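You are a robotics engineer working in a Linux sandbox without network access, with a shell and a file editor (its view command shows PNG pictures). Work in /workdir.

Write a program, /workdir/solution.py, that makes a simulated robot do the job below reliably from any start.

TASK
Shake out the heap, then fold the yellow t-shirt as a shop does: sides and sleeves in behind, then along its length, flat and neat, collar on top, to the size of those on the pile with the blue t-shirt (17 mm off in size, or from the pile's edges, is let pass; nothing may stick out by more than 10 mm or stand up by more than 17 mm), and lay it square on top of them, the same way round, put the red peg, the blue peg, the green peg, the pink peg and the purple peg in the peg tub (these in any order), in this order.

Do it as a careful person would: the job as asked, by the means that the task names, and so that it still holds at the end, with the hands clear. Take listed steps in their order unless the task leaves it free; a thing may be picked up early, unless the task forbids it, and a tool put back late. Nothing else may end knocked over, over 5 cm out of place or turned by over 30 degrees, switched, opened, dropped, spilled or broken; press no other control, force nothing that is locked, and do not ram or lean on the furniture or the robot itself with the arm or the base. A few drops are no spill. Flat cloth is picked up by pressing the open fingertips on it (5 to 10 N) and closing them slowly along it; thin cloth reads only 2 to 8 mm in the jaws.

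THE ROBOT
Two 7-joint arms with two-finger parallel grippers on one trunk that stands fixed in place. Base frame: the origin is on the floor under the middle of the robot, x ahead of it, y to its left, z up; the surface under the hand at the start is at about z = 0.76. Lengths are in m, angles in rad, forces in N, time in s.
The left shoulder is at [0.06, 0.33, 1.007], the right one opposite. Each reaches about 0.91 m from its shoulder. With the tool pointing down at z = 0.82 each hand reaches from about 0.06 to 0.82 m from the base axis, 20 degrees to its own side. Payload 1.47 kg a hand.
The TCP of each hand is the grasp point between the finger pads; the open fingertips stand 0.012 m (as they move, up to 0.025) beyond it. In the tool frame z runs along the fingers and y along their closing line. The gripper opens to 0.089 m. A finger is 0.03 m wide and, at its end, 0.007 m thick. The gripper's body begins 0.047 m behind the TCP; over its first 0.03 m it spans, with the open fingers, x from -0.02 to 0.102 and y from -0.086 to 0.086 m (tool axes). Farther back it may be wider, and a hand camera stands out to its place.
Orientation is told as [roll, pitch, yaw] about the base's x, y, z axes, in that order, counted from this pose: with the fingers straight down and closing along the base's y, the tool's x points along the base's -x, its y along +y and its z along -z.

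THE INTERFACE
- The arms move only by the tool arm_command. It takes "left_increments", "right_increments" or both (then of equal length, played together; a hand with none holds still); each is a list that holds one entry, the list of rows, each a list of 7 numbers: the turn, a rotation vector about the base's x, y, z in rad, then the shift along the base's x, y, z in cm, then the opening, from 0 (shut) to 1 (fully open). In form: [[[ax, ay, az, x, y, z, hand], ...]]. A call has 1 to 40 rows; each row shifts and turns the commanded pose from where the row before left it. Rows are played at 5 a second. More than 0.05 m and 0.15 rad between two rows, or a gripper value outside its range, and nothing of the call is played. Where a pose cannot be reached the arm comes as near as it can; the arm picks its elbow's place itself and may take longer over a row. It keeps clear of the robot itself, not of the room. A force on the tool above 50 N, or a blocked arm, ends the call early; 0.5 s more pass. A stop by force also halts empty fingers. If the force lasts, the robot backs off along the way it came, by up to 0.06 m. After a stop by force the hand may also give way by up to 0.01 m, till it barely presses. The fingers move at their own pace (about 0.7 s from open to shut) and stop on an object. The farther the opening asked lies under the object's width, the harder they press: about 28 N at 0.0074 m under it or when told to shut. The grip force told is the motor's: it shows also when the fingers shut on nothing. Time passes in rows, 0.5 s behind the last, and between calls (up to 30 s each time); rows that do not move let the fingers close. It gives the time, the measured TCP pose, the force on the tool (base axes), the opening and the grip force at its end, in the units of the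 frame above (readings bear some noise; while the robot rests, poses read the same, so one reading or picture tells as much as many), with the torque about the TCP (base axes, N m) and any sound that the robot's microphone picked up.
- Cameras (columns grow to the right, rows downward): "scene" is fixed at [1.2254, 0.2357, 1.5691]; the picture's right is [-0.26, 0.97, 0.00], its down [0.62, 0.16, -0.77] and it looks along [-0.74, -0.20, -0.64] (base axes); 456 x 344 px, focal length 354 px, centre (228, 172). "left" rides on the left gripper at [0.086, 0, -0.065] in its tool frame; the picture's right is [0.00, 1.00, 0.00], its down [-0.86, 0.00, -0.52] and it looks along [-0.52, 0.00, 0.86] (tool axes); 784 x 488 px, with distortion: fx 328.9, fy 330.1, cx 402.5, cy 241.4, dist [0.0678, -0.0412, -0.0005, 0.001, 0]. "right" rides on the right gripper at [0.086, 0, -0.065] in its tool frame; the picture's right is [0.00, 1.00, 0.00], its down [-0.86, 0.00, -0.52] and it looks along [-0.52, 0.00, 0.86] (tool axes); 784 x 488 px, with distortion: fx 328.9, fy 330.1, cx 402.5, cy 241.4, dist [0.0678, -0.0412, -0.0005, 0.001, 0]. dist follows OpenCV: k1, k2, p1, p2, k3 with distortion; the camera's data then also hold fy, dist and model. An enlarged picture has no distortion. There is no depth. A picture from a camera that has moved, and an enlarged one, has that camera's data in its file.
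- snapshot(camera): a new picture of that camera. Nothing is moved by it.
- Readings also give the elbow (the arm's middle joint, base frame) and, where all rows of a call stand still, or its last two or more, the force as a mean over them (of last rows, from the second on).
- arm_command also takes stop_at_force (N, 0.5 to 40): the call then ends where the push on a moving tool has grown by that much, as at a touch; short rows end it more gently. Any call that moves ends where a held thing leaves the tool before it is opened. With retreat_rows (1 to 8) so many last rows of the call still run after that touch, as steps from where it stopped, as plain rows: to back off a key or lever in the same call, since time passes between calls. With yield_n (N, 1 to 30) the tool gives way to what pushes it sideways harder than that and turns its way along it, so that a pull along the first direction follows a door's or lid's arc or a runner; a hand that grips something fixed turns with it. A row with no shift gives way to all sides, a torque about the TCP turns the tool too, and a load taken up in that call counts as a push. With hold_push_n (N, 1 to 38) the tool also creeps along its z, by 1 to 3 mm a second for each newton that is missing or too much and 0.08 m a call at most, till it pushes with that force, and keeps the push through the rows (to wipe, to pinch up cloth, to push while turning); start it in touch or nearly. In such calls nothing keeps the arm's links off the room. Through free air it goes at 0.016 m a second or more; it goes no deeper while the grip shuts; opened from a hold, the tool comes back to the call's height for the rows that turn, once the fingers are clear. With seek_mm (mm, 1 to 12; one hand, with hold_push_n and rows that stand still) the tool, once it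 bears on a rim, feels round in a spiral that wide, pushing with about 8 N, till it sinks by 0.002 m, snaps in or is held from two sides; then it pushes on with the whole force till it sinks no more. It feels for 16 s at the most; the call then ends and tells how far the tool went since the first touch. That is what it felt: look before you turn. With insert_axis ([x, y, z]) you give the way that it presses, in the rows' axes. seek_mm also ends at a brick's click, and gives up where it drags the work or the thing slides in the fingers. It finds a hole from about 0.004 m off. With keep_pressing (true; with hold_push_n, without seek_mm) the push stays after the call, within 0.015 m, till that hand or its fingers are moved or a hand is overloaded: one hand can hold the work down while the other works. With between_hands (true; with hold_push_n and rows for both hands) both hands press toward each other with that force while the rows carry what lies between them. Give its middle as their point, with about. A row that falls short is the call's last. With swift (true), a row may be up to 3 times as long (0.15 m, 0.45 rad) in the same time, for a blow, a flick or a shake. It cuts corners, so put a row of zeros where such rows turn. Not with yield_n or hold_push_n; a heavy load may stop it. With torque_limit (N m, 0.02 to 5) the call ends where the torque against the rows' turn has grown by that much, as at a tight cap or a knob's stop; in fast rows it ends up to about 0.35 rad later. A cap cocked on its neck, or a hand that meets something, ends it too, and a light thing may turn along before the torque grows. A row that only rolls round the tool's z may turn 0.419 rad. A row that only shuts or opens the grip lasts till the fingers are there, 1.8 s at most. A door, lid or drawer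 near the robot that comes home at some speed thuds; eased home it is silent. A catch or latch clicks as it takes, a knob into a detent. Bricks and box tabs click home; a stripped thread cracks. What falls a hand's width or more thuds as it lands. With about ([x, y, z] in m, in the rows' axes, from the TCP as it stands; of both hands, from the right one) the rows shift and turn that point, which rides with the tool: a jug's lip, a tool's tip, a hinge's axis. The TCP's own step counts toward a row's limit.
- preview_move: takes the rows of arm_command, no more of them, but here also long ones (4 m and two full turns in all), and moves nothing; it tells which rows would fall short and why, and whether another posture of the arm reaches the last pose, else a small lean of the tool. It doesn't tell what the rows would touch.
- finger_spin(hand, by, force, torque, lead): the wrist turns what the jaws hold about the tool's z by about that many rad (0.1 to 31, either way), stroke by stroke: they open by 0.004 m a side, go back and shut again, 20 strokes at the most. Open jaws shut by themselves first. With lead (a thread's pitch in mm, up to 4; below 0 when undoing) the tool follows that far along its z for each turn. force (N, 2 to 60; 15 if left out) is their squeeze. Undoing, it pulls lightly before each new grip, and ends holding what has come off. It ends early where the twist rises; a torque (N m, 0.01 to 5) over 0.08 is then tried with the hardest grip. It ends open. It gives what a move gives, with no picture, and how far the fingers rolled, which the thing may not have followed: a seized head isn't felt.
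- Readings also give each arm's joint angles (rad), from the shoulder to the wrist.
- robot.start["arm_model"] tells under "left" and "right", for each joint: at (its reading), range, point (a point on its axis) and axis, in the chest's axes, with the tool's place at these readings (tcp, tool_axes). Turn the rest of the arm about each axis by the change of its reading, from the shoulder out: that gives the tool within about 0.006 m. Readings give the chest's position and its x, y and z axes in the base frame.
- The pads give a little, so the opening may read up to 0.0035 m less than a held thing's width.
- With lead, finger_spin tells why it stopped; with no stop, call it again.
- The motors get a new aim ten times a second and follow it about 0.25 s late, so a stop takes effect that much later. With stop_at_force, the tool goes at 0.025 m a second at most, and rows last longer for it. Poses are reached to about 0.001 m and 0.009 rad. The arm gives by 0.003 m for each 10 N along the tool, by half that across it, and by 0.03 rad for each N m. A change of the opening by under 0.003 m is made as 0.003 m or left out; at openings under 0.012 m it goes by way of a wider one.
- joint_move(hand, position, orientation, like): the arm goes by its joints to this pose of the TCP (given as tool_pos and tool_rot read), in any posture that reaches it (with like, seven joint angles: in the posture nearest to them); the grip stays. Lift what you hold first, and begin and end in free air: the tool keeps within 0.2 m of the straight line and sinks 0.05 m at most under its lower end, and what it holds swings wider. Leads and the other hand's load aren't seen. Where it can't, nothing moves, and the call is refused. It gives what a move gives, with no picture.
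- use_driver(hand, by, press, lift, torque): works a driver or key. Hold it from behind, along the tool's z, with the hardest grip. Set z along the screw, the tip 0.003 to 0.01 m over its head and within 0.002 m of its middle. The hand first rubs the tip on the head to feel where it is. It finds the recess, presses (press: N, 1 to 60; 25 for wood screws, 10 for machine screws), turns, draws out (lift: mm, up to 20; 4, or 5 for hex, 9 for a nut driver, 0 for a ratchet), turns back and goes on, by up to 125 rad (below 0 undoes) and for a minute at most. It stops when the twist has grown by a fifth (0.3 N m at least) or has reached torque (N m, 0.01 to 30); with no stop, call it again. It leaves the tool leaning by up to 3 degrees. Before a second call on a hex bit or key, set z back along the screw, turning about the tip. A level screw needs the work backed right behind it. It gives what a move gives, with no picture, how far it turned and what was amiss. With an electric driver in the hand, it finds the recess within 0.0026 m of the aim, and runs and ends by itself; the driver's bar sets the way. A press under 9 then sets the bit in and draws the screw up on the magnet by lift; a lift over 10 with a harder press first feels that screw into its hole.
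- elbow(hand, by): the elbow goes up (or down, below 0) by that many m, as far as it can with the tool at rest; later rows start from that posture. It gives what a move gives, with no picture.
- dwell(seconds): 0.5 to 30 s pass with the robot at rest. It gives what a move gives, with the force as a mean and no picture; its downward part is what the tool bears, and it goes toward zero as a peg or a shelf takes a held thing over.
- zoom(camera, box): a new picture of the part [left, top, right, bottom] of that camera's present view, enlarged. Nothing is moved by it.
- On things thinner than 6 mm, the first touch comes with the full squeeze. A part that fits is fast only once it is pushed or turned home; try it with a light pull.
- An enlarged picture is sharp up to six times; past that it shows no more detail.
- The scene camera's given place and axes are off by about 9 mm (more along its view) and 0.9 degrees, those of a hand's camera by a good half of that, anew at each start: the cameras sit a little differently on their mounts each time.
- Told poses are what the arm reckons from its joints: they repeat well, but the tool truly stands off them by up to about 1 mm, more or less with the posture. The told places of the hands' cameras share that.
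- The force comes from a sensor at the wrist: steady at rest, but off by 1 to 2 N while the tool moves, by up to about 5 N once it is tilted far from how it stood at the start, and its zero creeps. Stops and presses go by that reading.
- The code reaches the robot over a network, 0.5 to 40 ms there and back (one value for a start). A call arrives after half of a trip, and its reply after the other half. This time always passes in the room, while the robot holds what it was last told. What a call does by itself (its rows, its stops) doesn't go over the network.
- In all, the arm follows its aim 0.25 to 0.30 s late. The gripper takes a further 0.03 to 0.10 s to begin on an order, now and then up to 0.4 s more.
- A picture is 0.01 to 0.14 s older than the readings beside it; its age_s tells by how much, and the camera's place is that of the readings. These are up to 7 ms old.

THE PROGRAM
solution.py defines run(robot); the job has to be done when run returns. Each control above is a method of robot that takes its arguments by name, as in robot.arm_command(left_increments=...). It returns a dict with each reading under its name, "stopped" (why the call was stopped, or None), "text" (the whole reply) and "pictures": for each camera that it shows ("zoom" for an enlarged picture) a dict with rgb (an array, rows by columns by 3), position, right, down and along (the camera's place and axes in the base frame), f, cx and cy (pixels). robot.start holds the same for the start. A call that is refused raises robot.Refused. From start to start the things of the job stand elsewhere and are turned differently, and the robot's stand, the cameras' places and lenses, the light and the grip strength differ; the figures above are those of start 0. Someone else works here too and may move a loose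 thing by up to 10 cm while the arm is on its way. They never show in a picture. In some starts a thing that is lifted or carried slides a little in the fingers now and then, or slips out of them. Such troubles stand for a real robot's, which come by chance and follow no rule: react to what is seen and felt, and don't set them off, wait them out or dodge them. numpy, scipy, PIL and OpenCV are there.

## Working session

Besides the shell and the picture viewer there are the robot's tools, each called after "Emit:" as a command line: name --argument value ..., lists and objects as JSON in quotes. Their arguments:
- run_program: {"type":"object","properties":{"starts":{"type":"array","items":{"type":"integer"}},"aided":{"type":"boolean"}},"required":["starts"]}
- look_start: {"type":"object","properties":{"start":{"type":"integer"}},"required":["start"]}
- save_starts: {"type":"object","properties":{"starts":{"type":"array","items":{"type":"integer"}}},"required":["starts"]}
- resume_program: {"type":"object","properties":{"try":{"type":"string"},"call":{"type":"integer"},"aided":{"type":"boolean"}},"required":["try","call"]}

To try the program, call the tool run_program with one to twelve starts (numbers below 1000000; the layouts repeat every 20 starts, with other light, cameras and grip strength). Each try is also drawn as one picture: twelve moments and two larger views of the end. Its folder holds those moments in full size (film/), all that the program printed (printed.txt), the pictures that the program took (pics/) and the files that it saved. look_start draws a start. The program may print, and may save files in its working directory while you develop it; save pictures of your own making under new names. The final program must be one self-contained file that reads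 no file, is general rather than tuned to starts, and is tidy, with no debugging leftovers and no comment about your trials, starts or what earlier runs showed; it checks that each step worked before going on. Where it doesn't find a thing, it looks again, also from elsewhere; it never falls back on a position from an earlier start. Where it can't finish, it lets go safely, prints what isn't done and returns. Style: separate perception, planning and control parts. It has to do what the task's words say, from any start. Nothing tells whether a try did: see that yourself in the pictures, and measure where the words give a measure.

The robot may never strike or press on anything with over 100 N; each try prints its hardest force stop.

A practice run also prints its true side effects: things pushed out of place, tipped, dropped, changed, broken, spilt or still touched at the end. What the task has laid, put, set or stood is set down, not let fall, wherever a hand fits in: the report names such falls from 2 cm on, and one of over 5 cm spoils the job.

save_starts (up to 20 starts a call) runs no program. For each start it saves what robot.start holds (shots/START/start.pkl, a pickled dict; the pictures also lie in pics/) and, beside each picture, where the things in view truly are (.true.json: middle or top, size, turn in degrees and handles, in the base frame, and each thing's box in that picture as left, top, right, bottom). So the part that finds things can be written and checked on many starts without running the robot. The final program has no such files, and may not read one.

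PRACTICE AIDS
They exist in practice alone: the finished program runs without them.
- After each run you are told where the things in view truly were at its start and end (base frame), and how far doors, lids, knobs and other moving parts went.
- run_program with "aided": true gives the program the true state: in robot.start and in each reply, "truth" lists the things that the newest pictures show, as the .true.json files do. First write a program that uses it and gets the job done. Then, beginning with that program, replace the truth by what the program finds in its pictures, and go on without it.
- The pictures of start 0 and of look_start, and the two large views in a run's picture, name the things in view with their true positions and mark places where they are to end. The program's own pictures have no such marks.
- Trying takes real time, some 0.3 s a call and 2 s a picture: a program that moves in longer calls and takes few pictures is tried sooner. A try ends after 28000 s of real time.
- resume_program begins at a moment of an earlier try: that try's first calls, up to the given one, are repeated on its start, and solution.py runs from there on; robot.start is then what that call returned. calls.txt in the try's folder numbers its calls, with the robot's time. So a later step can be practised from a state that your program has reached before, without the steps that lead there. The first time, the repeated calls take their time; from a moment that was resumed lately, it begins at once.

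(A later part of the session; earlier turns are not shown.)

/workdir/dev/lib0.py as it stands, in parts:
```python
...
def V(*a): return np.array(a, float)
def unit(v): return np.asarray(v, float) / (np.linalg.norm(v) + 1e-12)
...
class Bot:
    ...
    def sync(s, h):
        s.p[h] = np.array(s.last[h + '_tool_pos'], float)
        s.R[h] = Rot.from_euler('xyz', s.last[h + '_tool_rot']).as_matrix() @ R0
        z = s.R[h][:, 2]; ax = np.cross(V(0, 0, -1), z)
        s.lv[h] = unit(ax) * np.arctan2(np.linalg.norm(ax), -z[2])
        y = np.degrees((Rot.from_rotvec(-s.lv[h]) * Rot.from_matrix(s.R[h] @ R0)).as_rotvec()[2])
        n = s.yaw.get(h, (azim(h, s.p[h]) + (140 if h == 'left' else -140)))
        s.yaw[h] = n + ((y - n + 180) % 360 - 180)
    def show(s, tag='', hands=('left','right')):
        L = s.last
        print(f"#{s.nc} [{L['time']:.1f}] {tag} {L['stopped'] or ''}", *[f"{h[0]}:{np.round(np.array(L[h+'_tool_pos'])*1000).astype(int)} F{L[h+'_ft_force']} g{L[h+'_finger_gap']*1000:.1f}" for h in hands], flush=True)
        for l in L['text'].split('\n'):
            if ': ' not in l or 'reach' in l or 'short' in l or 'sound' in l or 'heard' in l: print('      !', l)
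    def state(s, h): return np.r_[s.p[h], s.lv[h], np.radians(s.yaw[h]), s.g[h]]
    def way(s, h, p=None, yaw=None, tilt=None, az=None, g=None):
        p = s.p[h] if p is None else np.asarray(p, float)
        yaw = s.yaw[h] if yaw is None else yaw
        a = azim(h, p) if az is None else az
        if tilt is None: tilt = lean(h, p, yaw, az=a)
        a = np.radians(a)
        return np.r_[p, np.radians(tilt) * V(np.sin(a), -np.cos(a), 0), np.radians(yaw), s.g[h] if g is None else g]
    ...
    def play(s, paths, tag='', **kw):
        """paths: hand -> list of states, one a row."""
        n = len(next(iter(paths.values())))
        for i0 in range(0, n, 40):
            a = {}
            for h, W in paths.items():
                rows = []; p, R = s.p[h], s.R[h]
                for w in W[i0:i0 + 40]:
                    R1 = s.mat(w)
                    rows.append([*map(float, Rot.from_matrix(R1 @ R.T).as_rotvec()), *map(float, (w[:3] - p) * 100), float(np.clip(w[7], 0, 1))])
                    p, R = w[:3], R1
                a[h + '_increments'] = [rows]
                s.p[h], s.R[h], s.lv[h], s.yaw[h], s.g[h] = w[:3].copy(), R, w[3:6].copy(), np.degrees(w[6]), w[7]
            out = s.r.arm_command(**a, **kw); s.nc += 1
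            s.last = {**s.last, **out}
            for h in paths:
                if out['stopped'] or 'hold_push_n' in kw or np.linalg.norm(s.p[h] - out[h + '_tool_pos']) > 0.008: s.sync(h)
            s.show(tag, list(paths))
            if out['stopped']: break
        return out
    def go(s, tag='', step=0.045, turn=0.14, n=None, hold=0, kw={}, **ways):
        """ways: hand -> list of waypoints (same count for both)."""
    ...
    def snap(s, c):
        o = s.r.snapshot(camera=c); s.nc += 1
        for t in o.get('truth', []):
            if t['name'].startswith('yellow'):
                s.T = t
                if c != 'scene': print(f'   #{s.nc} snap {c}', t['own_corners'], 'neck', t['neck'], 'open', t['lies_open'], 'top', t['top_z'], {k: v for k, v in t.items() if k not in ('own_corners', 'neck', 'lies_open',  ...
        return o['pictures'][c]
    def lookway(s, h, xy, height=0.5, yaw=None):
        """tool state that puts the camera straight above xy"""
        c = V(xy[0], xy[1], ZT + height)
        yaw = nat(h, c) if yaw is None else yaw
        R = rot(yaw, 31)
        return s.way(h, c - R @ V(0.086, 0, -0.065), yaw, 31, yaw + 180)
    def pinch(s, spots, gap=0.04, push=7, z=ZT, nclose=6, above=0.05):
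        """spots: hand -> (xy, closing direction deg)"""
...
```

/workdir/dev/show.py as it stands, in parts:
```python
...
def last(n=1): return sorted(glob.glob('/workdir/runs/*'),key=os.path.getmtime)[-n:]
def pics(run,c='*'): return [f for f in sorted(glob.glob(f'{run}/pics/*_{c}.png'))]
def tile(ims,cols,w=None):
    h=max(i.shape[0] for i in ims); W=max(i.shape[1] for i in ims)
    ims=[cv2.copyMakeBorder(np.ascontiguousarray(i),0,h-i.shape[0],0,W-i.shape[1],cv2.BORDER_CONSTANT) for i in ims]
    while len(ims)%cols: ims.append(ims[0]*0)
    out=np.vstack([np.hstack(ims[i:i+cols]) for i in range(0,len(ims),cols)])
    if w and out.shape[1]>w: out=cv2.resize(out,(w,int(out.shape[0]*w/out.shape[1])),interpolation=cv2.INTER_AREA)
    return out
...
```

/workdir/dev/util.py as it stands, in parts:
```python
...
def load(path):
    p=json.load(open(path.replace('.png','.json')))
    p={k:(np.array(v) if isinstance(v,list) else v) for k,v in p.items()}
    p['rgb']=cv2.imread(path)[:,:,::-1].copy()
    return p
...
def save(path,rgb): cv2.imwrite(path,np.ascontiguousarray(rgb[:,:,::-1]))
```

View /tmp/a.png

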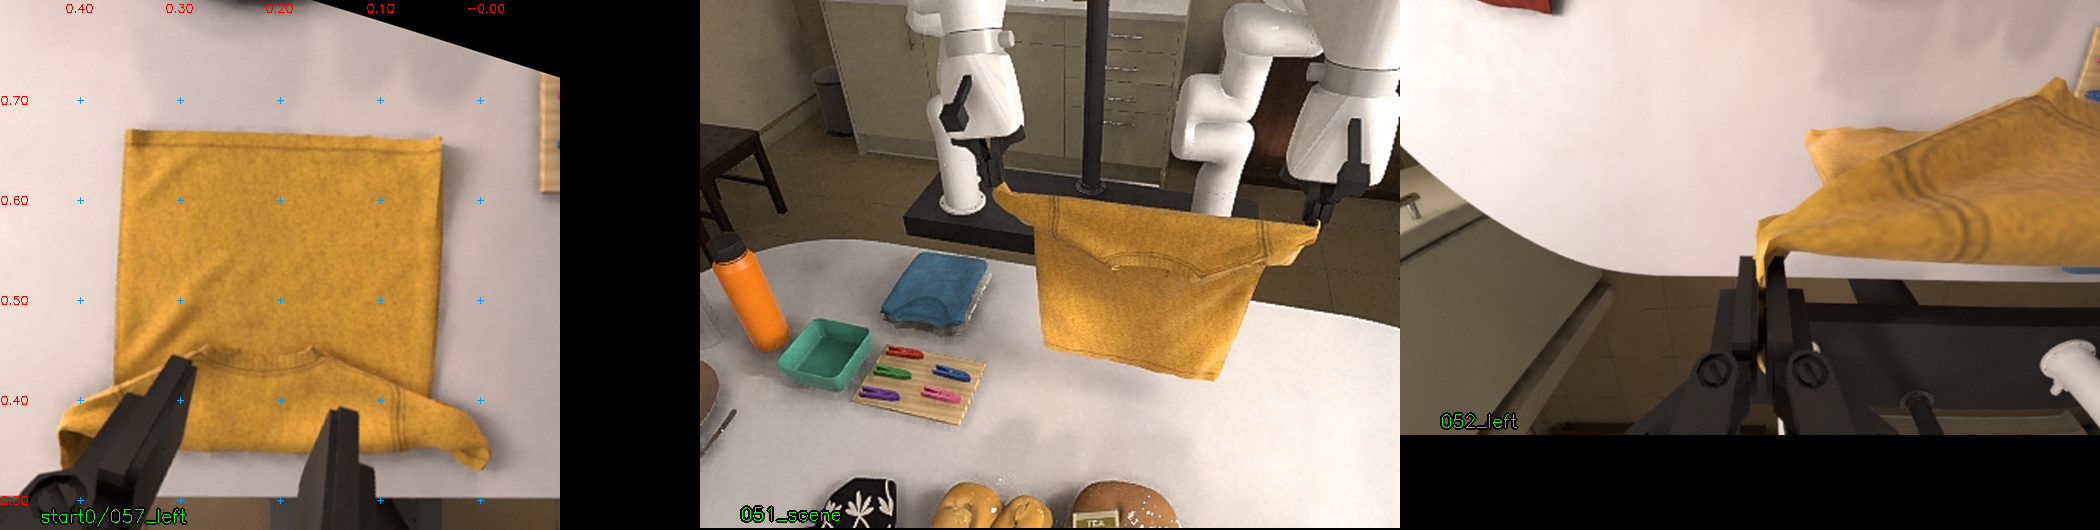

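```bash
cd /workdir && cat >> dev/lib0.py <<'EOF'

def look(b, xy=(0.5, 0.2), lift=0.10, height=0.5):
    park = b.lookway('right', (0.5, -0.2), 0.5, -180)
    L = b.lookway('left', (xy[0] - 0.1, xy[1]), height, 180); L[7] = 1.0; park[7] = 1.0
    up = lambda h: np.r_[b.p[h] + V(0, 0, lift if b.p[h][2] < 0.9 else 0), b.state(h)[3:]]
    b.go('look', left=[up('left'), L], right=[up('right'), park])
    return b.snap('left')
def two(b, tag, pts, yc=0.2, **k):
    b.go(tag, left=[b.way('left', V(x, yc + D / 2, z), 180) for x, z, D in pts], right=[b.way('right', V(x, yc - D / 2, z), -180) for x, z, D in pts], **k)
def arc(b, h, end, height, n=10, zend=0.795, tilt_end=0):
    a = b.state(h); W = []
    d = np.r_[end - a[:2], 0]; ax = np.cross(V(0, 0, 1), unit(d))
    for k in np.linspace(0, 1, n + 1)[1:]:
        w = a.copy(); u = (1 - np.cos(np.pi * k)) / 2
        w[:3] = a[:3] + d * u; w[2] = a[2] + (zend - a[2]) * u + height * np.sin(np.pi * k)
        lv = b.way(h, w[:3])[3:6] + ax * np.radians(tilt_end)
        w[3:6] = a[3:6] + (lv - a[3:6]) * k
        W.append(w)
    return W
EOF
cat dev/lib0.py > solution.py; cat >> solution.py <<'EOF'

def run(robot):
    b = Bot(robot)
    b.pinch({'left': (V(0.660, 0.330), 90), 'right': (V(0.652, 0.066), 90)}, gap=0.025, nclose=1, above=0.08)
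    D = 0.27
    two(b, 'lift', [(0.55, 0.98, D), (0.42, 1.25, D)], hold=2)
    b.snap('scene')
    two(b, 'lay', [(0.33, 1.24, D), (0.35, 1.17, D), (0.68, 0.83, D), (0.735, 0.792, D)])
    b.go('open', left=b.way('left', g=0.4), right=b.way('right', g=0.4))
    look(b); b.snap('scene')
    own = np.array(b.T['own_corners'])[:, :2]
    hem = own[:2].mean(0); u = unit(hem - np.array(b.T['neck'])[:2]); v = V(-u[1], u[0])
    def P(s, t): return hem - u * s + v * t
    ang = np.degrees(np.arctan2(u[1], u[0]))
    # left: middle of the side edge, closing along the edge; right: closing across the edge
    b.pinch({'left': (P(0.17, 0.150), ang), 'right': (P(0.17, -0.150), ang + 90)}, gap=0.025, nclose=1, above=0.08)
    b.snap('scene')
    b.go('fold', n=1, left=arc(b, 'left', P(0.17, 0.035), 0.045))
    b.snap('scene'); b.snap('left'); b.snap('right')
    b.go('open', left=b.way('left', g=0.4))
    b.go('away', left=[b.way('left', b.p['left'] + V(0, 0, 0.08)), b.lookway('left', (0.45, 0.4), 0.45, 180)])
    b.go('fold', n=1, right=arc(b, 'right', P(0.17, -0.035), 0.045))
    b.snap('scene'); b.snap('left'); b.snap('right')
    b.go('open', right=b.way('right', g=0.4))
    look(b); b.snap('scene')
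EOF
```

```text
(no output)
```

Emit:
resume_program --try "004_start0" --call 48 --aided true

```text
start 0: the program ran to its end; ended at 120 s after 28 calls; force stops 1, the hardest at 60 N; side effects: child tee on the floor; picture: runs/005_start0/film.png
truly, at the start (base frame, m): yellow t-shirt middle [0.507, 0.421, 0.792], its own corners (two of the hem, then the upper outer ends) [[0.586, 0.425, 0.761], [0.514, 0.417, 0.761], [0.457, 0.519, 0.761], [0.562, 0.344, 0.761]], the middle of its top edge [0.422, 0.444, 0.765], 20% lying open; red peg middle [0.628, -0.219, 0.774], turned 93.0 degrees; peg tub top [0.677, -0.352, 0.764], turned -91.0 degrees; blue peg middle [0.653, -0.111, 0.774], turned 86.0 degrees; green peg middle [0.678, -0.219, 0.774], turned 92.0 degrees; pink peg middle [0.703, -0.111, 0.774], turned 88.0 degrees; purple peg middle [0.728, -0.219, 0.774], turned 94.0 degrees; folded blue t-shirt middle [0.455, -0.226, 0.791], turned -89.0 degrees; folded white t-shirt middle [0.465, -0.222, 0.77], turned -91.0 degrees; little wooden board middle [0.678, -0.165, 0.764], turned 0.0 degrees; lid middle [0.65, -0.505, 0.997], turned 90.0 degrees; peg tub middle [0.677, -0.352, 0.785], turned -91.0 degrees; orange flask middle [0.65, -0.505, 0.884], turned 90.0 degrees
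truly, at the end (base frame, m): yellow t-shirt middle [0.262, 0.11, 0.029], its own corners (two of the hem, then the upper outer ends) [[0.174, -0.008, 0.098], [0.128, 0.225, 0.008], [0.303, 0.288, 0.002], [0.288, -0.055, 0.005]], the middle of its top edge [0.388, 0.106, 0.002], 39% lying open; red peg middle [0.628, -0.219, 0.774], turned 93.0 degrees; peg tub top [0.677, -0.352, 0.764], turned -91.0 degrees; blue peg middle [0.653, -0.111, 0.774], turned 86.0 degrees; green peg middle [0.678, -0.219, 0.774], turned 92.0 degrees; pink peg middle [0.703, -0.111, 0.774], turned 88.0 degrees; purple peg middle [0.728, -0.219, 0.774], turned 94.0 degrees; folded blue t-shirt middle [0.455, -0.226, 0.791], turned -89.0 degrees; folded white t-shirt middle [0.465, -0.222, 0.77], turned -91.0 degrees; lid middle [0.65, -0.505, 0.997], turned 90.0 degrees
 [0.652 0.066] yaw -180.0 tilt 2
#1 [83.8] above  l:[660 331 791] F[0.6, -0.1, 0.2] g24.2 r:[652  66 792] F[-0.4, 0.1, -0.1] g23.0
#2 [85.2] press  l:[662 331 788] F[-1.3, -0.1, 7.2] g24.2 r:[652  67 787] F[-0.4, -0.3, 7.2] g23.0
#3 [90.7] close  l:[662 330 787] F[-0.1, -0.6, 7.8] g1.6 r:[652  68 787] F[-1.2, 0.6, 6.6] g3.1
#4 [94.1] lift  l:[ 418  335 1244] F[0.1, -1.1, -0.2] g1.2 r:[ 418   64 1245] F[-0.1, 1.3, -0.4] g2.0
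#6 [96.0] lay stopped in row 7 (left hand): the held thing left the tool; the commanded pose is now the measured one l:[ 379  335 1132] F[0.3, -0.2, -0.5] g0.0 r:[ 380   63 1132] F[-0.1, 0.4, -0.7] g2.0
#7 [97.3] open  l:[ 379  335 1132] F[0.2, 0.2, -0.1] g35.9 r:[ 380   63 1133] F[0.1, -0.1, -0.4] g35.9
#8 [99.5] look  l:[ 360  200 1160] F[1.0, -0.6, -0.3] g88.9 r:[ 459 -200 1160] F[-0.4, 0.2, -0.5] g88.5
   #9 snap left [[0.174, -0.008, 0.098], [0.128, 0.226, 0.008], [0.303, 0.288, 0.002], [0.288, -0.055, 0.005]] neck [0.388, 0.106, 0.002] open 0.39 top 0.102 {}
   pinch left [ 0.3190878  -0.04313971] yaw 89.27477570094075 tilt 0
   pinch right [0.32288496 0.25683626] yaw -180.7252242990593 tilt 0
#11 [101.9] above stopped in row 9 (left hand): the force on the tool passed its limit at 60 N (the readings are from after the stop) (hand on the other arm); the commanded pose is now the measured one l:[ 348  101 1013] F[-0.8, -0.3, 1.1] g57.3 r:[ 404   -3 1011] F[-0.8, -0.4, 0.1] g56.6
      ! right hand out of reach, approached as far as the arm can: row 8 (row 8: the arm would meet the other arm; short by 0.009 m and 0.0 rad)
#12 [103.7] press  l:[ 351  102 1001] F[0.5, 1.1, 0.8] g25.4 r:[ 408   -4 1000] F[-1.1, -0.9, -0.2] g24.6
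#13 [104.8] close  l:[351 102 998] F[0.7, 2.1, -0.3] g0.0 r:[408  -3 997] F[-0.9, -1.8, -0.1] g0.0
#15 [107.4] fold  l:[320  71 795] F[0.1, -0.5, -0.4] g0.0
   #17 snap left [[0.174, -0.008, 0.098], [0.128, 0.226, 0.008], [0.303, 0.288, 0.002], [0.288, -0.055, 0.005]] neck [0.388, 0.106, 0.002] open 0.39 top 0.102 {}
#19 [108.6] open  l:[320  71 795] F[0.1, -0.5, -0.2] g35.9
#20 [112.4] away  l:[ 409  398 1111] F[0.9, -0.5, 0.1] g35.9
#21 [114.9] fold  r:[321 142 795] F[-0.3, 0.2, -0.1] g0.0
#25 [116.2] open  r:[321 142 795] F[0.0, 0.2, -0.6] g35.9
#26 [119.5] look  l:[ 360  199 1160] F[0.8, -0.3, -0.3] g88.9 r:[ 460 -200 1160] F[-0.3, 0.7, 0.2] g88.9
   #27 snap left [[0.174, -0.008, 0.098], [0.128, 0.225, 0.008], [0.303, 0.288, 0.002], [0.288, -0.055, 0.005]] neck [0.388, 0.106, 0.002] open 0.39 top 0.102 {}
```

```bash
cd /workdir; tail -3 runs/004_start0/calls.txt; d=$(ls -d runs/* | tail -1); echo $d; ls $d/pics | grep png | tr '\n' ' '
```

```text
46 80.1 s snapshot
47 80.2 s snapshot
48 80.2 s snapshot
runs/005_start0
062_scene.png 068_scene.png 073_left.png 074_scene.png 079_scene.png 081_scene.png 082_left.png 083_right.png 088_scene.png 089_left.png 090_right.png 093_left.png 094_scene.png 
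```

```bash
cd /workdir && python3 - <<'EOF'
s=open('dev/lib0.py').read()
s=s.replace("            if out['stopped']: break\n","            if out['stopped']: raise RuntimeError(out['stopped'])\n")
s+='''
def zoomtip(b, h):
    b.r.zoom(camera=h, box=[282, 200, 522, 380]); b.nc += 1
'''
open('dev/lib0.py','w').write(s)
EOF
cat dev/lib0.py > solution.py; cat >> solution.py <<'EOF'

def run(robot):
    b = Bot(robot)
    A = 'scene' in robot.start['pictures']
    if A: b.pinch({'left': (V(0.650, 0.322), 90), 'right': (V(0.642, 0.075), 90)}, gap=0.04, nclose=1, above=0.08); D = 0.245
    else: b.pinch({'left': (V(0.648, 0.335), -10), 'right': (V(0.640, 0.062), 10)}, gap=0.04, nclose=1, above=0.08); D = 0.272
    yl, yr = b.yaw['left'], b.yaw['right']
    def two(tag, pts, yc=0.2, **k):
        b.go(tag, left=[b.way('left', V(x, yc + D / 2, z)) for x, z, D in pts], right=[b.way('right', V(x, yc - D / 2, z)) for x, z, D in pts], **k)
    two('lift', [(0.55, 0.98, D), (0.42, 1.23, D)], hold=2)
    b.snap('scene'); zoomtip(b, 'left')
    two('lay', [(0.37, 1.22, D), (0.38, 1.17, D), (0.68, 0.83, D), (0.735, 0.792, D)])
    b.go('open', left=b.way('left', g=0.4), right=b.way('right', g=0.4))
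    look(b); b.snap('scene')
    own = np.array(b.T['own_corners'])[:, :2]
    hem = own[:2].mean(0); u = unit(hem - np.array(b.T['neck'])[:2]); v = V(-u[1], u[0])
    def P(s, t): return hem - u * s + v * t
    ang = np.degrees(np.arctan2(u[1], u[0]))
    if A:
        b.pinch({'left': (P(0.17, 0.145), ang), 'right': (P(0.17, -0.145), ang + 90)}, gap=0.035, nclose=1, above=0.08)
        b.snap('scene'); zoomtip(b, 'left'); zoomtip(b, 'right')
        b.go('fold', n=1, left=arc(b, 'left', P(0.17, 0.04), 0.045))
        b.snap('scene')
        b.go('open', left=b.way('left', g=0.4))
        b.go('away', left=[b.way('left', b.p['left'] + V(0, 0, 0.08)), b.lookway('left', (0.42, 0.36), 0.45, 180)])
        b.snap('left')
        b.go('fold', n=1, right=arc(b, 'right', P(0.17, -0.04), 0.045))
        b.go('open', right=b.way('right', g=0.4))
        look(b); b.snap('scene')
EOF
```

```text
(no output)
```

Emit:
resume_program --try "004_start0" --call 48 --aided true

```text
start 0: the program ran to its end; ended at 132 s after 27 calls; force stops 0; side effects: none; picture: runs/006_start0/film.png
truly, at the start (base frame, m): yellow t-shirt middle [0.507, 0.421, 0.792], its own corners (two of the hem, then the upper outer ends) [[0.586, 0.425, 0.761], [0.514, 0.417, 0.761], [0.457, 0.519, 0.761], [0.562, 0.344, 0.761]], the middle of its top edge [0.422, 0.444, 0.765], 20% lying open; red peg middle [0.628, -0.219, 0.774], turned 93.0 degrees; peg tub top [0.677, -0.352, 0.764], turned -91.0 degrees; blue peg middle [0.653, -0.111, 0.774], turned 86.0 degrees; green peg middle [0.678, -0.219, 0.774], turned 92.0 degrees; pink peg middle [0.703, -0.111, 0.774], turned 88.0 degrees; purple peg middle [0.728, -0.219, 0.774], turned 94.0 degrees; folded blue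 t-shirt middle [0.455, -0.226, 0.791], turned -89.0 degrees; folded white t-shirt middle [0.465, -0.222, 0.77], turned -91.0 degrees; little wooden board middle [0.678, -0.165, 0.764], turned 0.0 degrees; lid middle [0.65, -0.505, 0.997], turned 90.0 degrees; peg tub middle [0.677, -0.352, 0.785], turned -91.0 degrees; orange flask middle [0.65, -0.505, 0.884], turned 90.0 degrees
truly, at the end (base frame, m): yellow t-shirt middle [0.544, 0.196, 0.77], its own corners (two of the hem, then the upper outer ends) [[0.716, 0.064, 0.762], [0.686, 0.339, 0.768], [0.514, 0.331, 0.768], [0.494, 0.099, 0.761]], the middle of its top edge [0.353, 0.212, 0.762], 61% lying open; red peg middle [0.628, -0.219, 0.774], turned 93.0 degrees; peg tub top [0.677, -0.352, 0.764], turned -91.0 degrees; blue peg middle [0.653, -0.111, 0.774], turned 86.0 degrees; green peg middle [0.678, -0.219, 0.774], turned 92.0 degrees; pink peg middle [0.703, -0.111, 0.774], turned 88.0 degrees; purple peg middle [0.728, -0.219, 0.774], turned 94.0 degrees; folded blue t-shirt middle [0.455, -0.226, 0.791], turned -89.0 degrees; folded white t-shirt middle [0.465, -0.222, 0.77], turned -91.0 degrees; lid middle [0.65, -0.505, 0.997], turned 90.0 degrees
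   pinch left [0.65  0.322] yaw 180.0 tilt 0
   pinch right [0.642 0.075] yaw -180.0 tilt 1
#1 [83.5] above  l:[650 323 790] F[0.3, 0.0, 0.1] g38.6 r:[642  76 789] F[0.0, 0.2, -0.8] g37.8
#2 [84.9] press  l:[652 323 786] F[-1.0, -0.1, 7.0] g39.4 r:[642  76 786] F[-1.0, -0.2, 7.2] g38.2
#3 [90.4] close  l:[652 321 787] F[-0.8, -2.5, 6.9] g3.9 r:[642  78 786] F[-0.2, 1.9, 7.0] g2.7
#4 [93.8] lift  l:[ 418  325 1225] F[0.3, -2.4, -0.9] g3.9 r:[ 419   76 1224] F[-0.3, 2.3, -0.2] g2.3
#7 [97.9] lay  l:[733 324 788] F[0.5, -1.7, 1.6] g3.9 r:[734  77 790] F[-0.9, 1.8, 4.4] g2.3
#8 [100.0] open  l:[733 325 787] F[0.4, -0.3, 0.2] g35.9 r:[734  77 793] F[-0.2, 0.6, 2.8] g35.5
#9 [103.8] look  l:[ 358  203 1156] F[1.3, -0.6, -0.2] g88.5 r:[ 460 -203 1154] F[-0.3, 0.1, 0.0] g88.9
   #10 snap left [[0.755, 0.068, 0.762], [0.75, 0.362, 0.764], [0.458, 0.39, 0.767], [0.453, 0.056, 0.761]] neck [0.337, 0.21, 0.762] open 0.91 top 0.787 {}
   pinch left [0.58076755 0.35794392] yaw 270.6894466196138 tilt 0
   pinch right [0.58425707 0.06796492] yaw -179.3105533803862 tilt 0
#12 [108.0] above  l:[580 361 786] F[1.3, -0.3, 9.3] g35.1 r:[585  66 786] F[-0.3, 1.1, 2.3] g34.7
#13 [109.3] press  l:[580 361 787] F[-1.2, 0.1, 7.5] g35.1 r:[585  66 785] F[-0.1, 0.6, 6.5] g34.7
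#14 [114.9] close  l:[580 361 787] F[-0.7, -0.1, 7.4] g3.1 r:[585  67 786] F[-0.2, 2.1, 6.3] g5.1
#18 [117.6] fold  l:[582 253 794] F[-0.6, 1.1, 5.0] g3.1
#20 [119.6] open  l:[581 252 795] F[0.1, -0.1, 0.6] g35.1
#21 [123.8] away  l:[ 378  360 1106] F[1.0, -0.7, -0.4] g35.1
   #22 snap left [[0.755, 0.069, 0.762], [0.687, 0.343, 0.764], [0.514, 0.331, 0.768], [0.458, 0.054, 0.761]] neck [0.351, 0.215, 0.762] open 0.73 top 0.797 {}
#23 [126.4] fold  r:[582 171 792] F[-0.1, 0.0, 2.3] g4.3
#24 [127.3] open  r:[582 172 792] F[0.1, 0.3, 2.9] g35.5
#25 [131.5] look  l:[ 360  200 1156] F[1.2, -0.4, 0.1] g88.9 r:[ 458 -202 1156] F[-0.1, -0.1, 0.1] g88.9
   #26 snap left [[0.716, 0.064, 0.762], [0.686, 0.339, 0.768], [0.514, 0.331, 0.768], [0.494, 0.099, 0.761]] neck [0.353, 0.212, 0.762] open 0.61 top 0.797 {}
```

Emit:
resume_program --try "004_start0" --call 47 --aided true

```text
start 0: the program ran to its end; ended at 95 s after 11 calls; force stops 0; side effects: none; picture: runs/007_start0/film.png
truly, at the start (base frame, m): yellow t-shirt middle [0.507, 0.421, 0.792], its own corners (two of the hem, then the upper outer ends) [[0.586, 0.425, 0.761], [0.514, 0.417, 0.761], [0.457, 0.519, 0.761], [0.562, 0.344, 0.761]], the middle of its top edge [0.422, 0.444, 0.765], 20% lying open; red peg middle [0.628, -0.219, 0.774], turned 93.0 degrees; peg tub top [0.677, -0.352, 0.764], turned -91.0 degrees; blue peg middle [0.653, -0.111, 0.774], turned 86.0 degrees; green peg middle [0.678, -0.219, 0.774], turned 92.0 degrees; pink peg middle [0.703, -0.111, 0.774], turned 88.0 degrees; purple peg middle [0.728, -0.219, 0.774], turned 94.0 degrees; folded blue t-shirt middle [0.455, -0.226, 0.791], turned -89.0 degrees; folded white t-shirt middle [0.465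, -0.222, 0.77], turned -91.0 degrees; little wooden board middle [0.678, -0.165, 0.764], turned 0.0 degrees; lid middle [0.65, -0.505, 0.997], turned 90.0 degrees; peg tub middle [0.677, -0.352, 0.785], turned -91.0 degrees; orange flask middle [0.65, -0.505, 0.884], turned 90.0 degrees
truly, at the end (base frame, m): yellow t-shirt middle [0.46, 0.207, 0.766], its own corners (two of the hem, then the upper outer ends) [[0.657, 0.043, 0.771], [0.668, 0.355, 0.767], [0.335, 0.402, 0.773], [0.353, 0.003, 0.762]], the middle of its top edge [0.443, 0.218, 0.767], 72% lying open; red peg middle [0.628, -0.219, 0.774], turned 93.0 degrees; peg tub top [0.677, -0.352, 0.764], turned -91.0 degrees; blue peg middle [0.653, -0.111, 0.774], turned 86.0 degrees; green peg middle [0.678, -0.219, 0.774], turned 92.0 degrees; pink peg middle [0.703, -0.111, 0.774], turned 88.0 degrees; purple peg middle [0.728, -0.219, 0.774], turned 94.0 degrees; folded blue t-shirt middle [0.455, -0.226, 0.791], turned -89.0 degrees; folded white t-shirt middle [0.465, -0.222, 0.77], turned -91.0 degrees; lid middle [0.65, -0.505, 0.997], turned 90.0 degrees
   pinch left [0.648 0.335] yaw 260.0 tilt 0
   pinch right [0.64  0.062] yaw -80.0 tilt 0
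#1 [84.0] above  l:[635 328 877] F[0.4, -0.3, -0.1] g38.6 r:[622  34 892] F[-0.1, 0.3, -0.1] g37.8
      ! right hand out of reach, approached as far as the arm can: row 15 (row 15: joint 1 at its end (1 is at the shoulder); short by 0.017 m and 0.07 rad)
#2 [85.4] press  l:[636 328 865] F[0.2, -0.5, -0.3] g38.6 r:[622  34 880] F[-0.2, 0.4, 0.0] g37.8
#3 [86.5] close  l:[635 328 862] F[0.5, 0.0, 0.1] g0.0 r:[622  34 878] F[-0.1, 0.4, -0.3] g0.0
#4 [87.5] lift  l:[592 332 921] F[0.1, 0.0, -0.3] g0.0 r:[599  43 912] F[-0.2, 0.3, -0.1] g0.0
      ! right hand out of reach, approached as far as the arm can: row 2 (row 2: joint 1 at its end (1 is at the shoulder); short by 0.022 m and 0.017 rad)
#7 [90.1] lay  l:[ 370  336 1221] F[0.7, -0.6, -0.4] g0.0 r:[ 396   60 1186] F[-0.1, 0.0, -0.1] g0.0
      ! right hand out of reach, approached as far as the arm can: row 9 (row 9: joint 1 at its end (1 is at the shoulder); short by 0.043 m and 0.0 rad)
#8 [91.4] open  l:[ 370  336 1221] F[0.6, -0.8, 0.0] g35.9 r:[ 396   60 1186] F[-0.4, 0.2, -0.3] g35.9
      ! right hand out of reach, approached as far as the arm can: row 1 (row 1: joint 1 at its end (1 is at the shoulder); short by 0.0 m and 0.052 rad)
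#9 [95.3] look  l:[ 359  200 1160] F[0.6, -0.6, 0.0] g88.9 r:[ 460 -200 1160] F[-0.1, 0.3, -0.4] g88.9
   #10 snap left [[0.657, 0.043, 0.771], [0.668, 0.355, 0.767], [0.335, 0.402, 0.773], [0.353, 0.003, 0.762]] neck [0.443, 0.218, 0.767] open 0.72 top 0.793 {}
```

```bash
cd /workdir; for d in $(ls -d runs/* | tail -2); do echo $d; stat -c '%y %n' $d/film.png $d/solution.py; ls $d/pics | grep png | tr '\n' ' '; done
```

```text
runs/006_start0
1970-01-01 00:00:00.000000000 +0000 runs/006_start0/film.png
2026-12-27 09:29:35.519928078 +0000 runs/006_start0/solution.py
063_scene.png 069_scene.png 070_zoom.png 075_left.png 076_scene.png 081_scene.png 082_zoom.png 083_zoom.png 085_scene.png 088_left.png 093_left.png 094_scene.png runs/007_start0
1970-01-01 00:00:00.000000000 +0000 runs/007_start0/film.png
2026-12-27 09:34:20.183854622 +0000 runs/007_start0/solution.py
061_right.png 067_scene.png 068_zoom.png 073_left.png 074_scene.png 
```

```bash
cd /workdir; python3 -c "
from dev.show import *
r='runs/006_start0/pics/'
save('/tmp/a.png',tile([top(r+'075_left.png'),top(r+'088_left.png'),top(r+'093_left.png'),raw(r+'069_scene.png'),raw(r+'082_zoom.png'),raw(r+'083_zoom.png')],3))
"
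```

```text
(no output)
```

View /tmp/a.png

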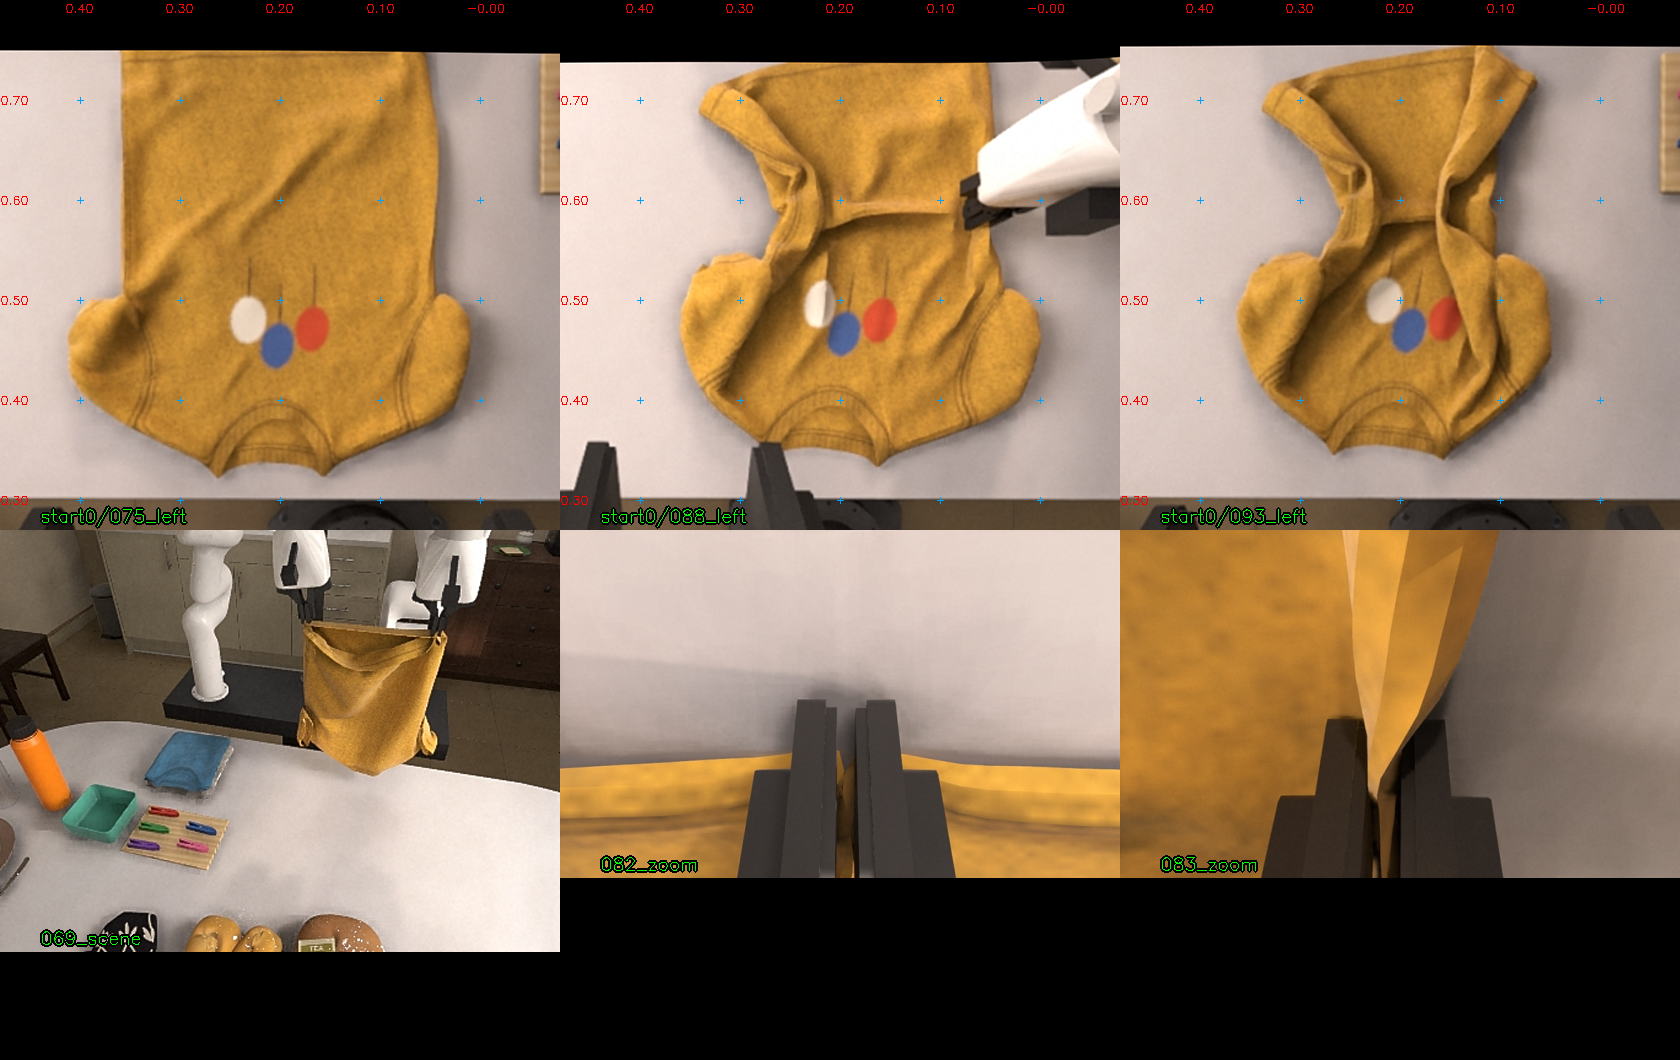

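```bash
cd /workdir; python3 -c "
from dev.show import *
r='runs/006_start0/pics/'
def crop(f,x0,y0,x1,y1,w=560):
    im=load(f)['rgb'][y0:y1,x0:x1]; return cv2.resize(im,(w,int(im.shape[0]*w/im.shape[1])),interpolation=cv2.INTER_CUBIC)
save('/tmp/a.png',tile([crop(r+'069_scene.png',230,60,380,210),raw(r+'070_zoom.png'),top(r+'075_left.png',(0.30,0.58,0.18,0.46,0.0005)),top('runs/003_start0/pics/014_right.png',(0.35,0.6,0.18,0.46,0.0005)),top('runs/003_start0/pics/029_left.png',(0.42,0.7,0.13,0.41,0.0005)),raw('runs/004_start0/pics/044_right.png')],3))
"
```

```text
(no output)
```

View /tmp/a.png

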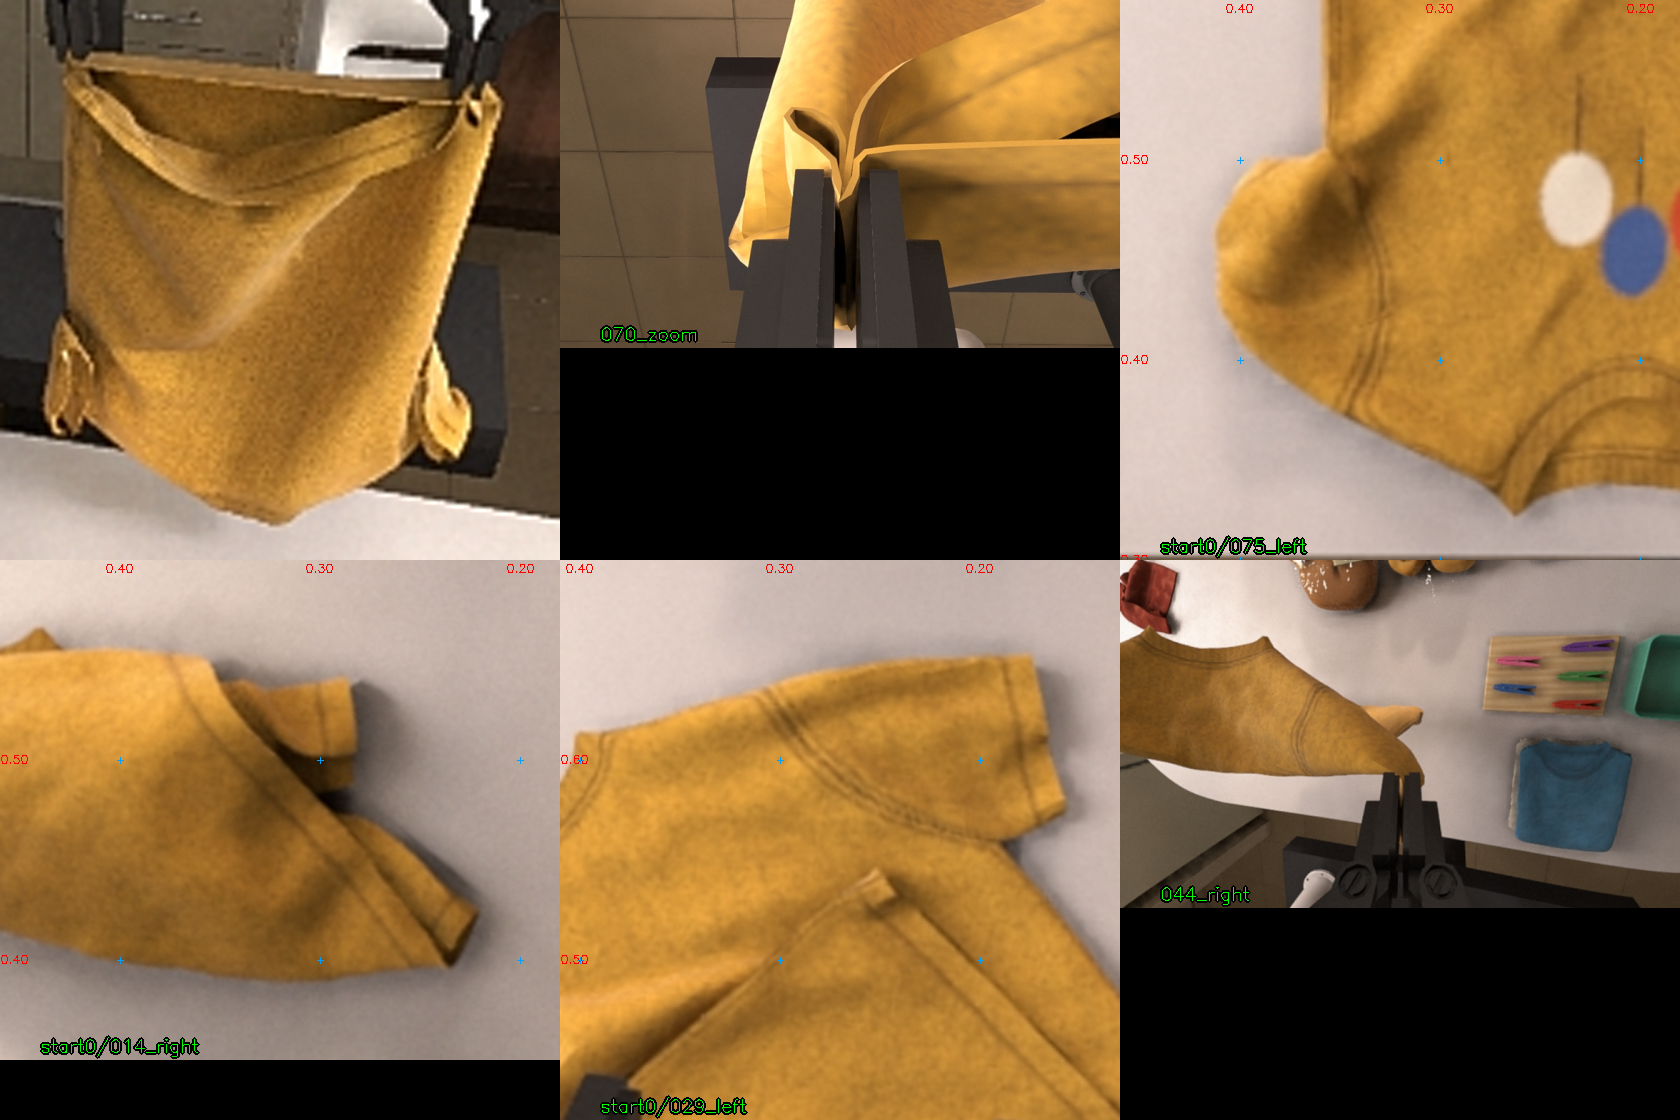

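```bash
cd /workdir && sed -n 55,60p runs/006_start0/calls.txt && python3 - <<'EOF'
s=open('dev/lib0.py').read()
s+='''
def flip_branch(b):
    for h in ('left', 'right'):
        q = np.array(b.last[h + '_joint angles']); print(h, q)
        if q[1] < 0:
            q[0] -= np.pi * np.sign(q[0]); q[1] *= -1; q[2] -= np.pi * np.sign(q[2])
            out = b.r.joint_move(hand=h, position=b.last[h + '_tool_pos'], orientation=b.last[h + '_tool_rot'], like=[float(x) for x in q])
            b.nc += 1; b.last = {**b.last, **out}; b.sync(h); print('   ->', out['time'], out[h + '_joint angles'])
def joints(b): print('      q', b.last['left_joint angles'], b.last['right_joint angles'])
'''
s=s.replace("L = b.lookway('left', (xy[0] - 0.1, xy[1]), height, 180)","L = b.lookway('left', (xy[0] - 0.03, xy[1]), height, 180)")
s=s.replace("            if ': ' not in l or 'reach' in l","            if 'reach' in l and 'hand out' in l: raise RuntimeError(l)\n            if ': ' not in l or 'reach' in l")
open('dev/lib0.py','w').write(s)
EOF
cat dev/lib0.py > solution.py; cat >> solution.py <<'EOF'

def run(robot):
    b = Bot(robot)
    flip_branch(b)
    b.pinch({'left': (V(0.372, 0.313), -31), 'right': (V(0.374, 0.106), 31)}, gap=0.035, nclose=1, above=0.08); joints(b)
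    D = 0.207
    def two(tag, pts, yc=0.19, **k):
        b.go(tag, left=[b.way('left', V(x, yc + D / 2, z)) for x, z, D in pts], right=[b.way('right', V(x, yc - D / 2, z)) for x, z, D in pts], **k); joints(b)
    two('lift', [(0.45, 0.98, D), (0.62, 1.22, D)], hold=2)
    b.snap('scene'); zoomtip(b, 'left')
    two('lay', [(0.72, 1.20, D), (0.71, 1.15, D), (0.41, 0.84, D), (0.365, 0.795, D)])
    b.snap('scene')
    b.go('open', left=b.way('left', g=0.4), right=b.way('right', g=0.4))
    look(b); b.snap('scene'); joints(b)
EOF
```

```text
55 97.9 s arm_command
56 100.0 s arm_command
57 103.8 s arm_command
58 103.8 s snapshot
59 103.8 s snapshot
60 108.0 s arm_command
```

Emit:
resume_program --try "006_start0" --call 59 --aided true

```text
start 0: the program crashed; ended at 104 s after 1 calls; force stops 0; side effects: none; picture: runs/008_start0/film.png
truly, at the start (base frame, m): yellow t-shirt middle [0.507, 0.421, 0.792], its own corners (two of the hem, then the upper outer ends) [[0.586, 0.425, 0.761], [0.514, 0.417, 0.761], [0.457, 0.519, 0.761], [0.562, 0.344, 0.761]], the middle of its top edge [0.422, 0.444, 0.765], 20% lying open; red peg middle [0.628, -0.219, 0.774], turned 93.0 degrees; peg tub top [0.677, -0.352, 0.764], turned -91.0 degrees; blue peg middle [0.653, -0.111, 0.774], turned 86.0 degrees; green peg middle [0.678, -0.219, 0.774], turned 92.0 degrees; pink peg middle [0.703, -0.111, 0.774], turned 88.0 degrees; purple peg middle [0.728, -0.219, 0.774], turned 94.0 degrees; folded blue t-shirt middle [0.455, -0.226, 0.791], turned -89.0 degrees; folded white t-shirt middle [0.465, -0.222, 0.77], turned -91.0 degrees; little wooden board middle [0.678, -0.165, 0.764], turned 0.0 degrees; lid middle [0.65, -0.505, 0.997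], turned 90.0 degrees; peg tub middle [0.677, -0.352, 0.785], turned -91.0 degrees; orange flask middle [0.65, -0.505, 0.884], turned 90.0 degrees
truly, at the end (base frame, m): yellow t-shirt middle [0.533, 0.205, 0.765], its own corners (two of the hem, then the upper outer ends) [[0.755, 0.068, 0.762], [0.75, 0.362, 0.764], [0.458, 0.39, 0.767], [0.453, 0.056, 0.761]], the middle of its top edge [0.337, 0.21, 0.762], 91% lying open; red peg middle [0.628, -0.219, 0.774], turned 93.0 degrees; peg tub top [0.677, -0.352, 0.764], turned -91.0 degrees; blue peg middle [0.653, -0.111, 0.774], turned 86.0 degrees; green peg middle [0.678, -0.219, 0.774], turned 92.0 degrees; pink peg middle [0.703, -0.111, 0.774], turned 88.0 degrees; purple peg middle [0.728, -0.219, 0.774], turned 94.0 degrees; folded blue t-shirt middle [0.455, -0.226, 0.791], turned -89.0 degrees; folded white t-shirt middle [0.465, -0.222, 0.77], turned -91.0 degrees; lid middle [0.65, -0.505, 0.997], turned 90.0 degrees; little wooden board middle [0.678, -0.165, 0.764], turned 0.0 degrees
left [ 0.175 -0.92   0.234  2.388 -0.003  1.15   0.367]
Traceback (most recent call last):
  File "solution.py", line 160, in run
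    flip_branch(b)
    ~~~~~~~~~~~^^^
  File "solution.py", line 154, in flip_branch
    out = b.r.joint_move(hand=h, position=b.last[h + '_tool_pos'], orientation=b.last[h + '_tool_rot'], like=[float(x) for x in q])
Refused: it found no way there; nothing moved
```

```bash
cd /workdir; python3 -c "
from dev.show import *
r=last()[0]; print(r)
save('/tmp/a.png',tile([top(pics(r,'left')[-1])]+[raw(f) for f in pics(r,'scene')[-3:-1]+pics(r,'zoom')],4))
"
```

```text
/workdir/runs/008_start0Traceback (most recent call last):
  File "<string>", line 4, in <module>
    save('/tmp/a.png',tile([top(pics(r,'left')[-1])]+[raw(f) for f in pics(r,'scene')[-3:-1]+pics(r,'zoom')],4))
                                ~~~~~~~~~~~~~~^^^^
IndexError: list index out of range
```

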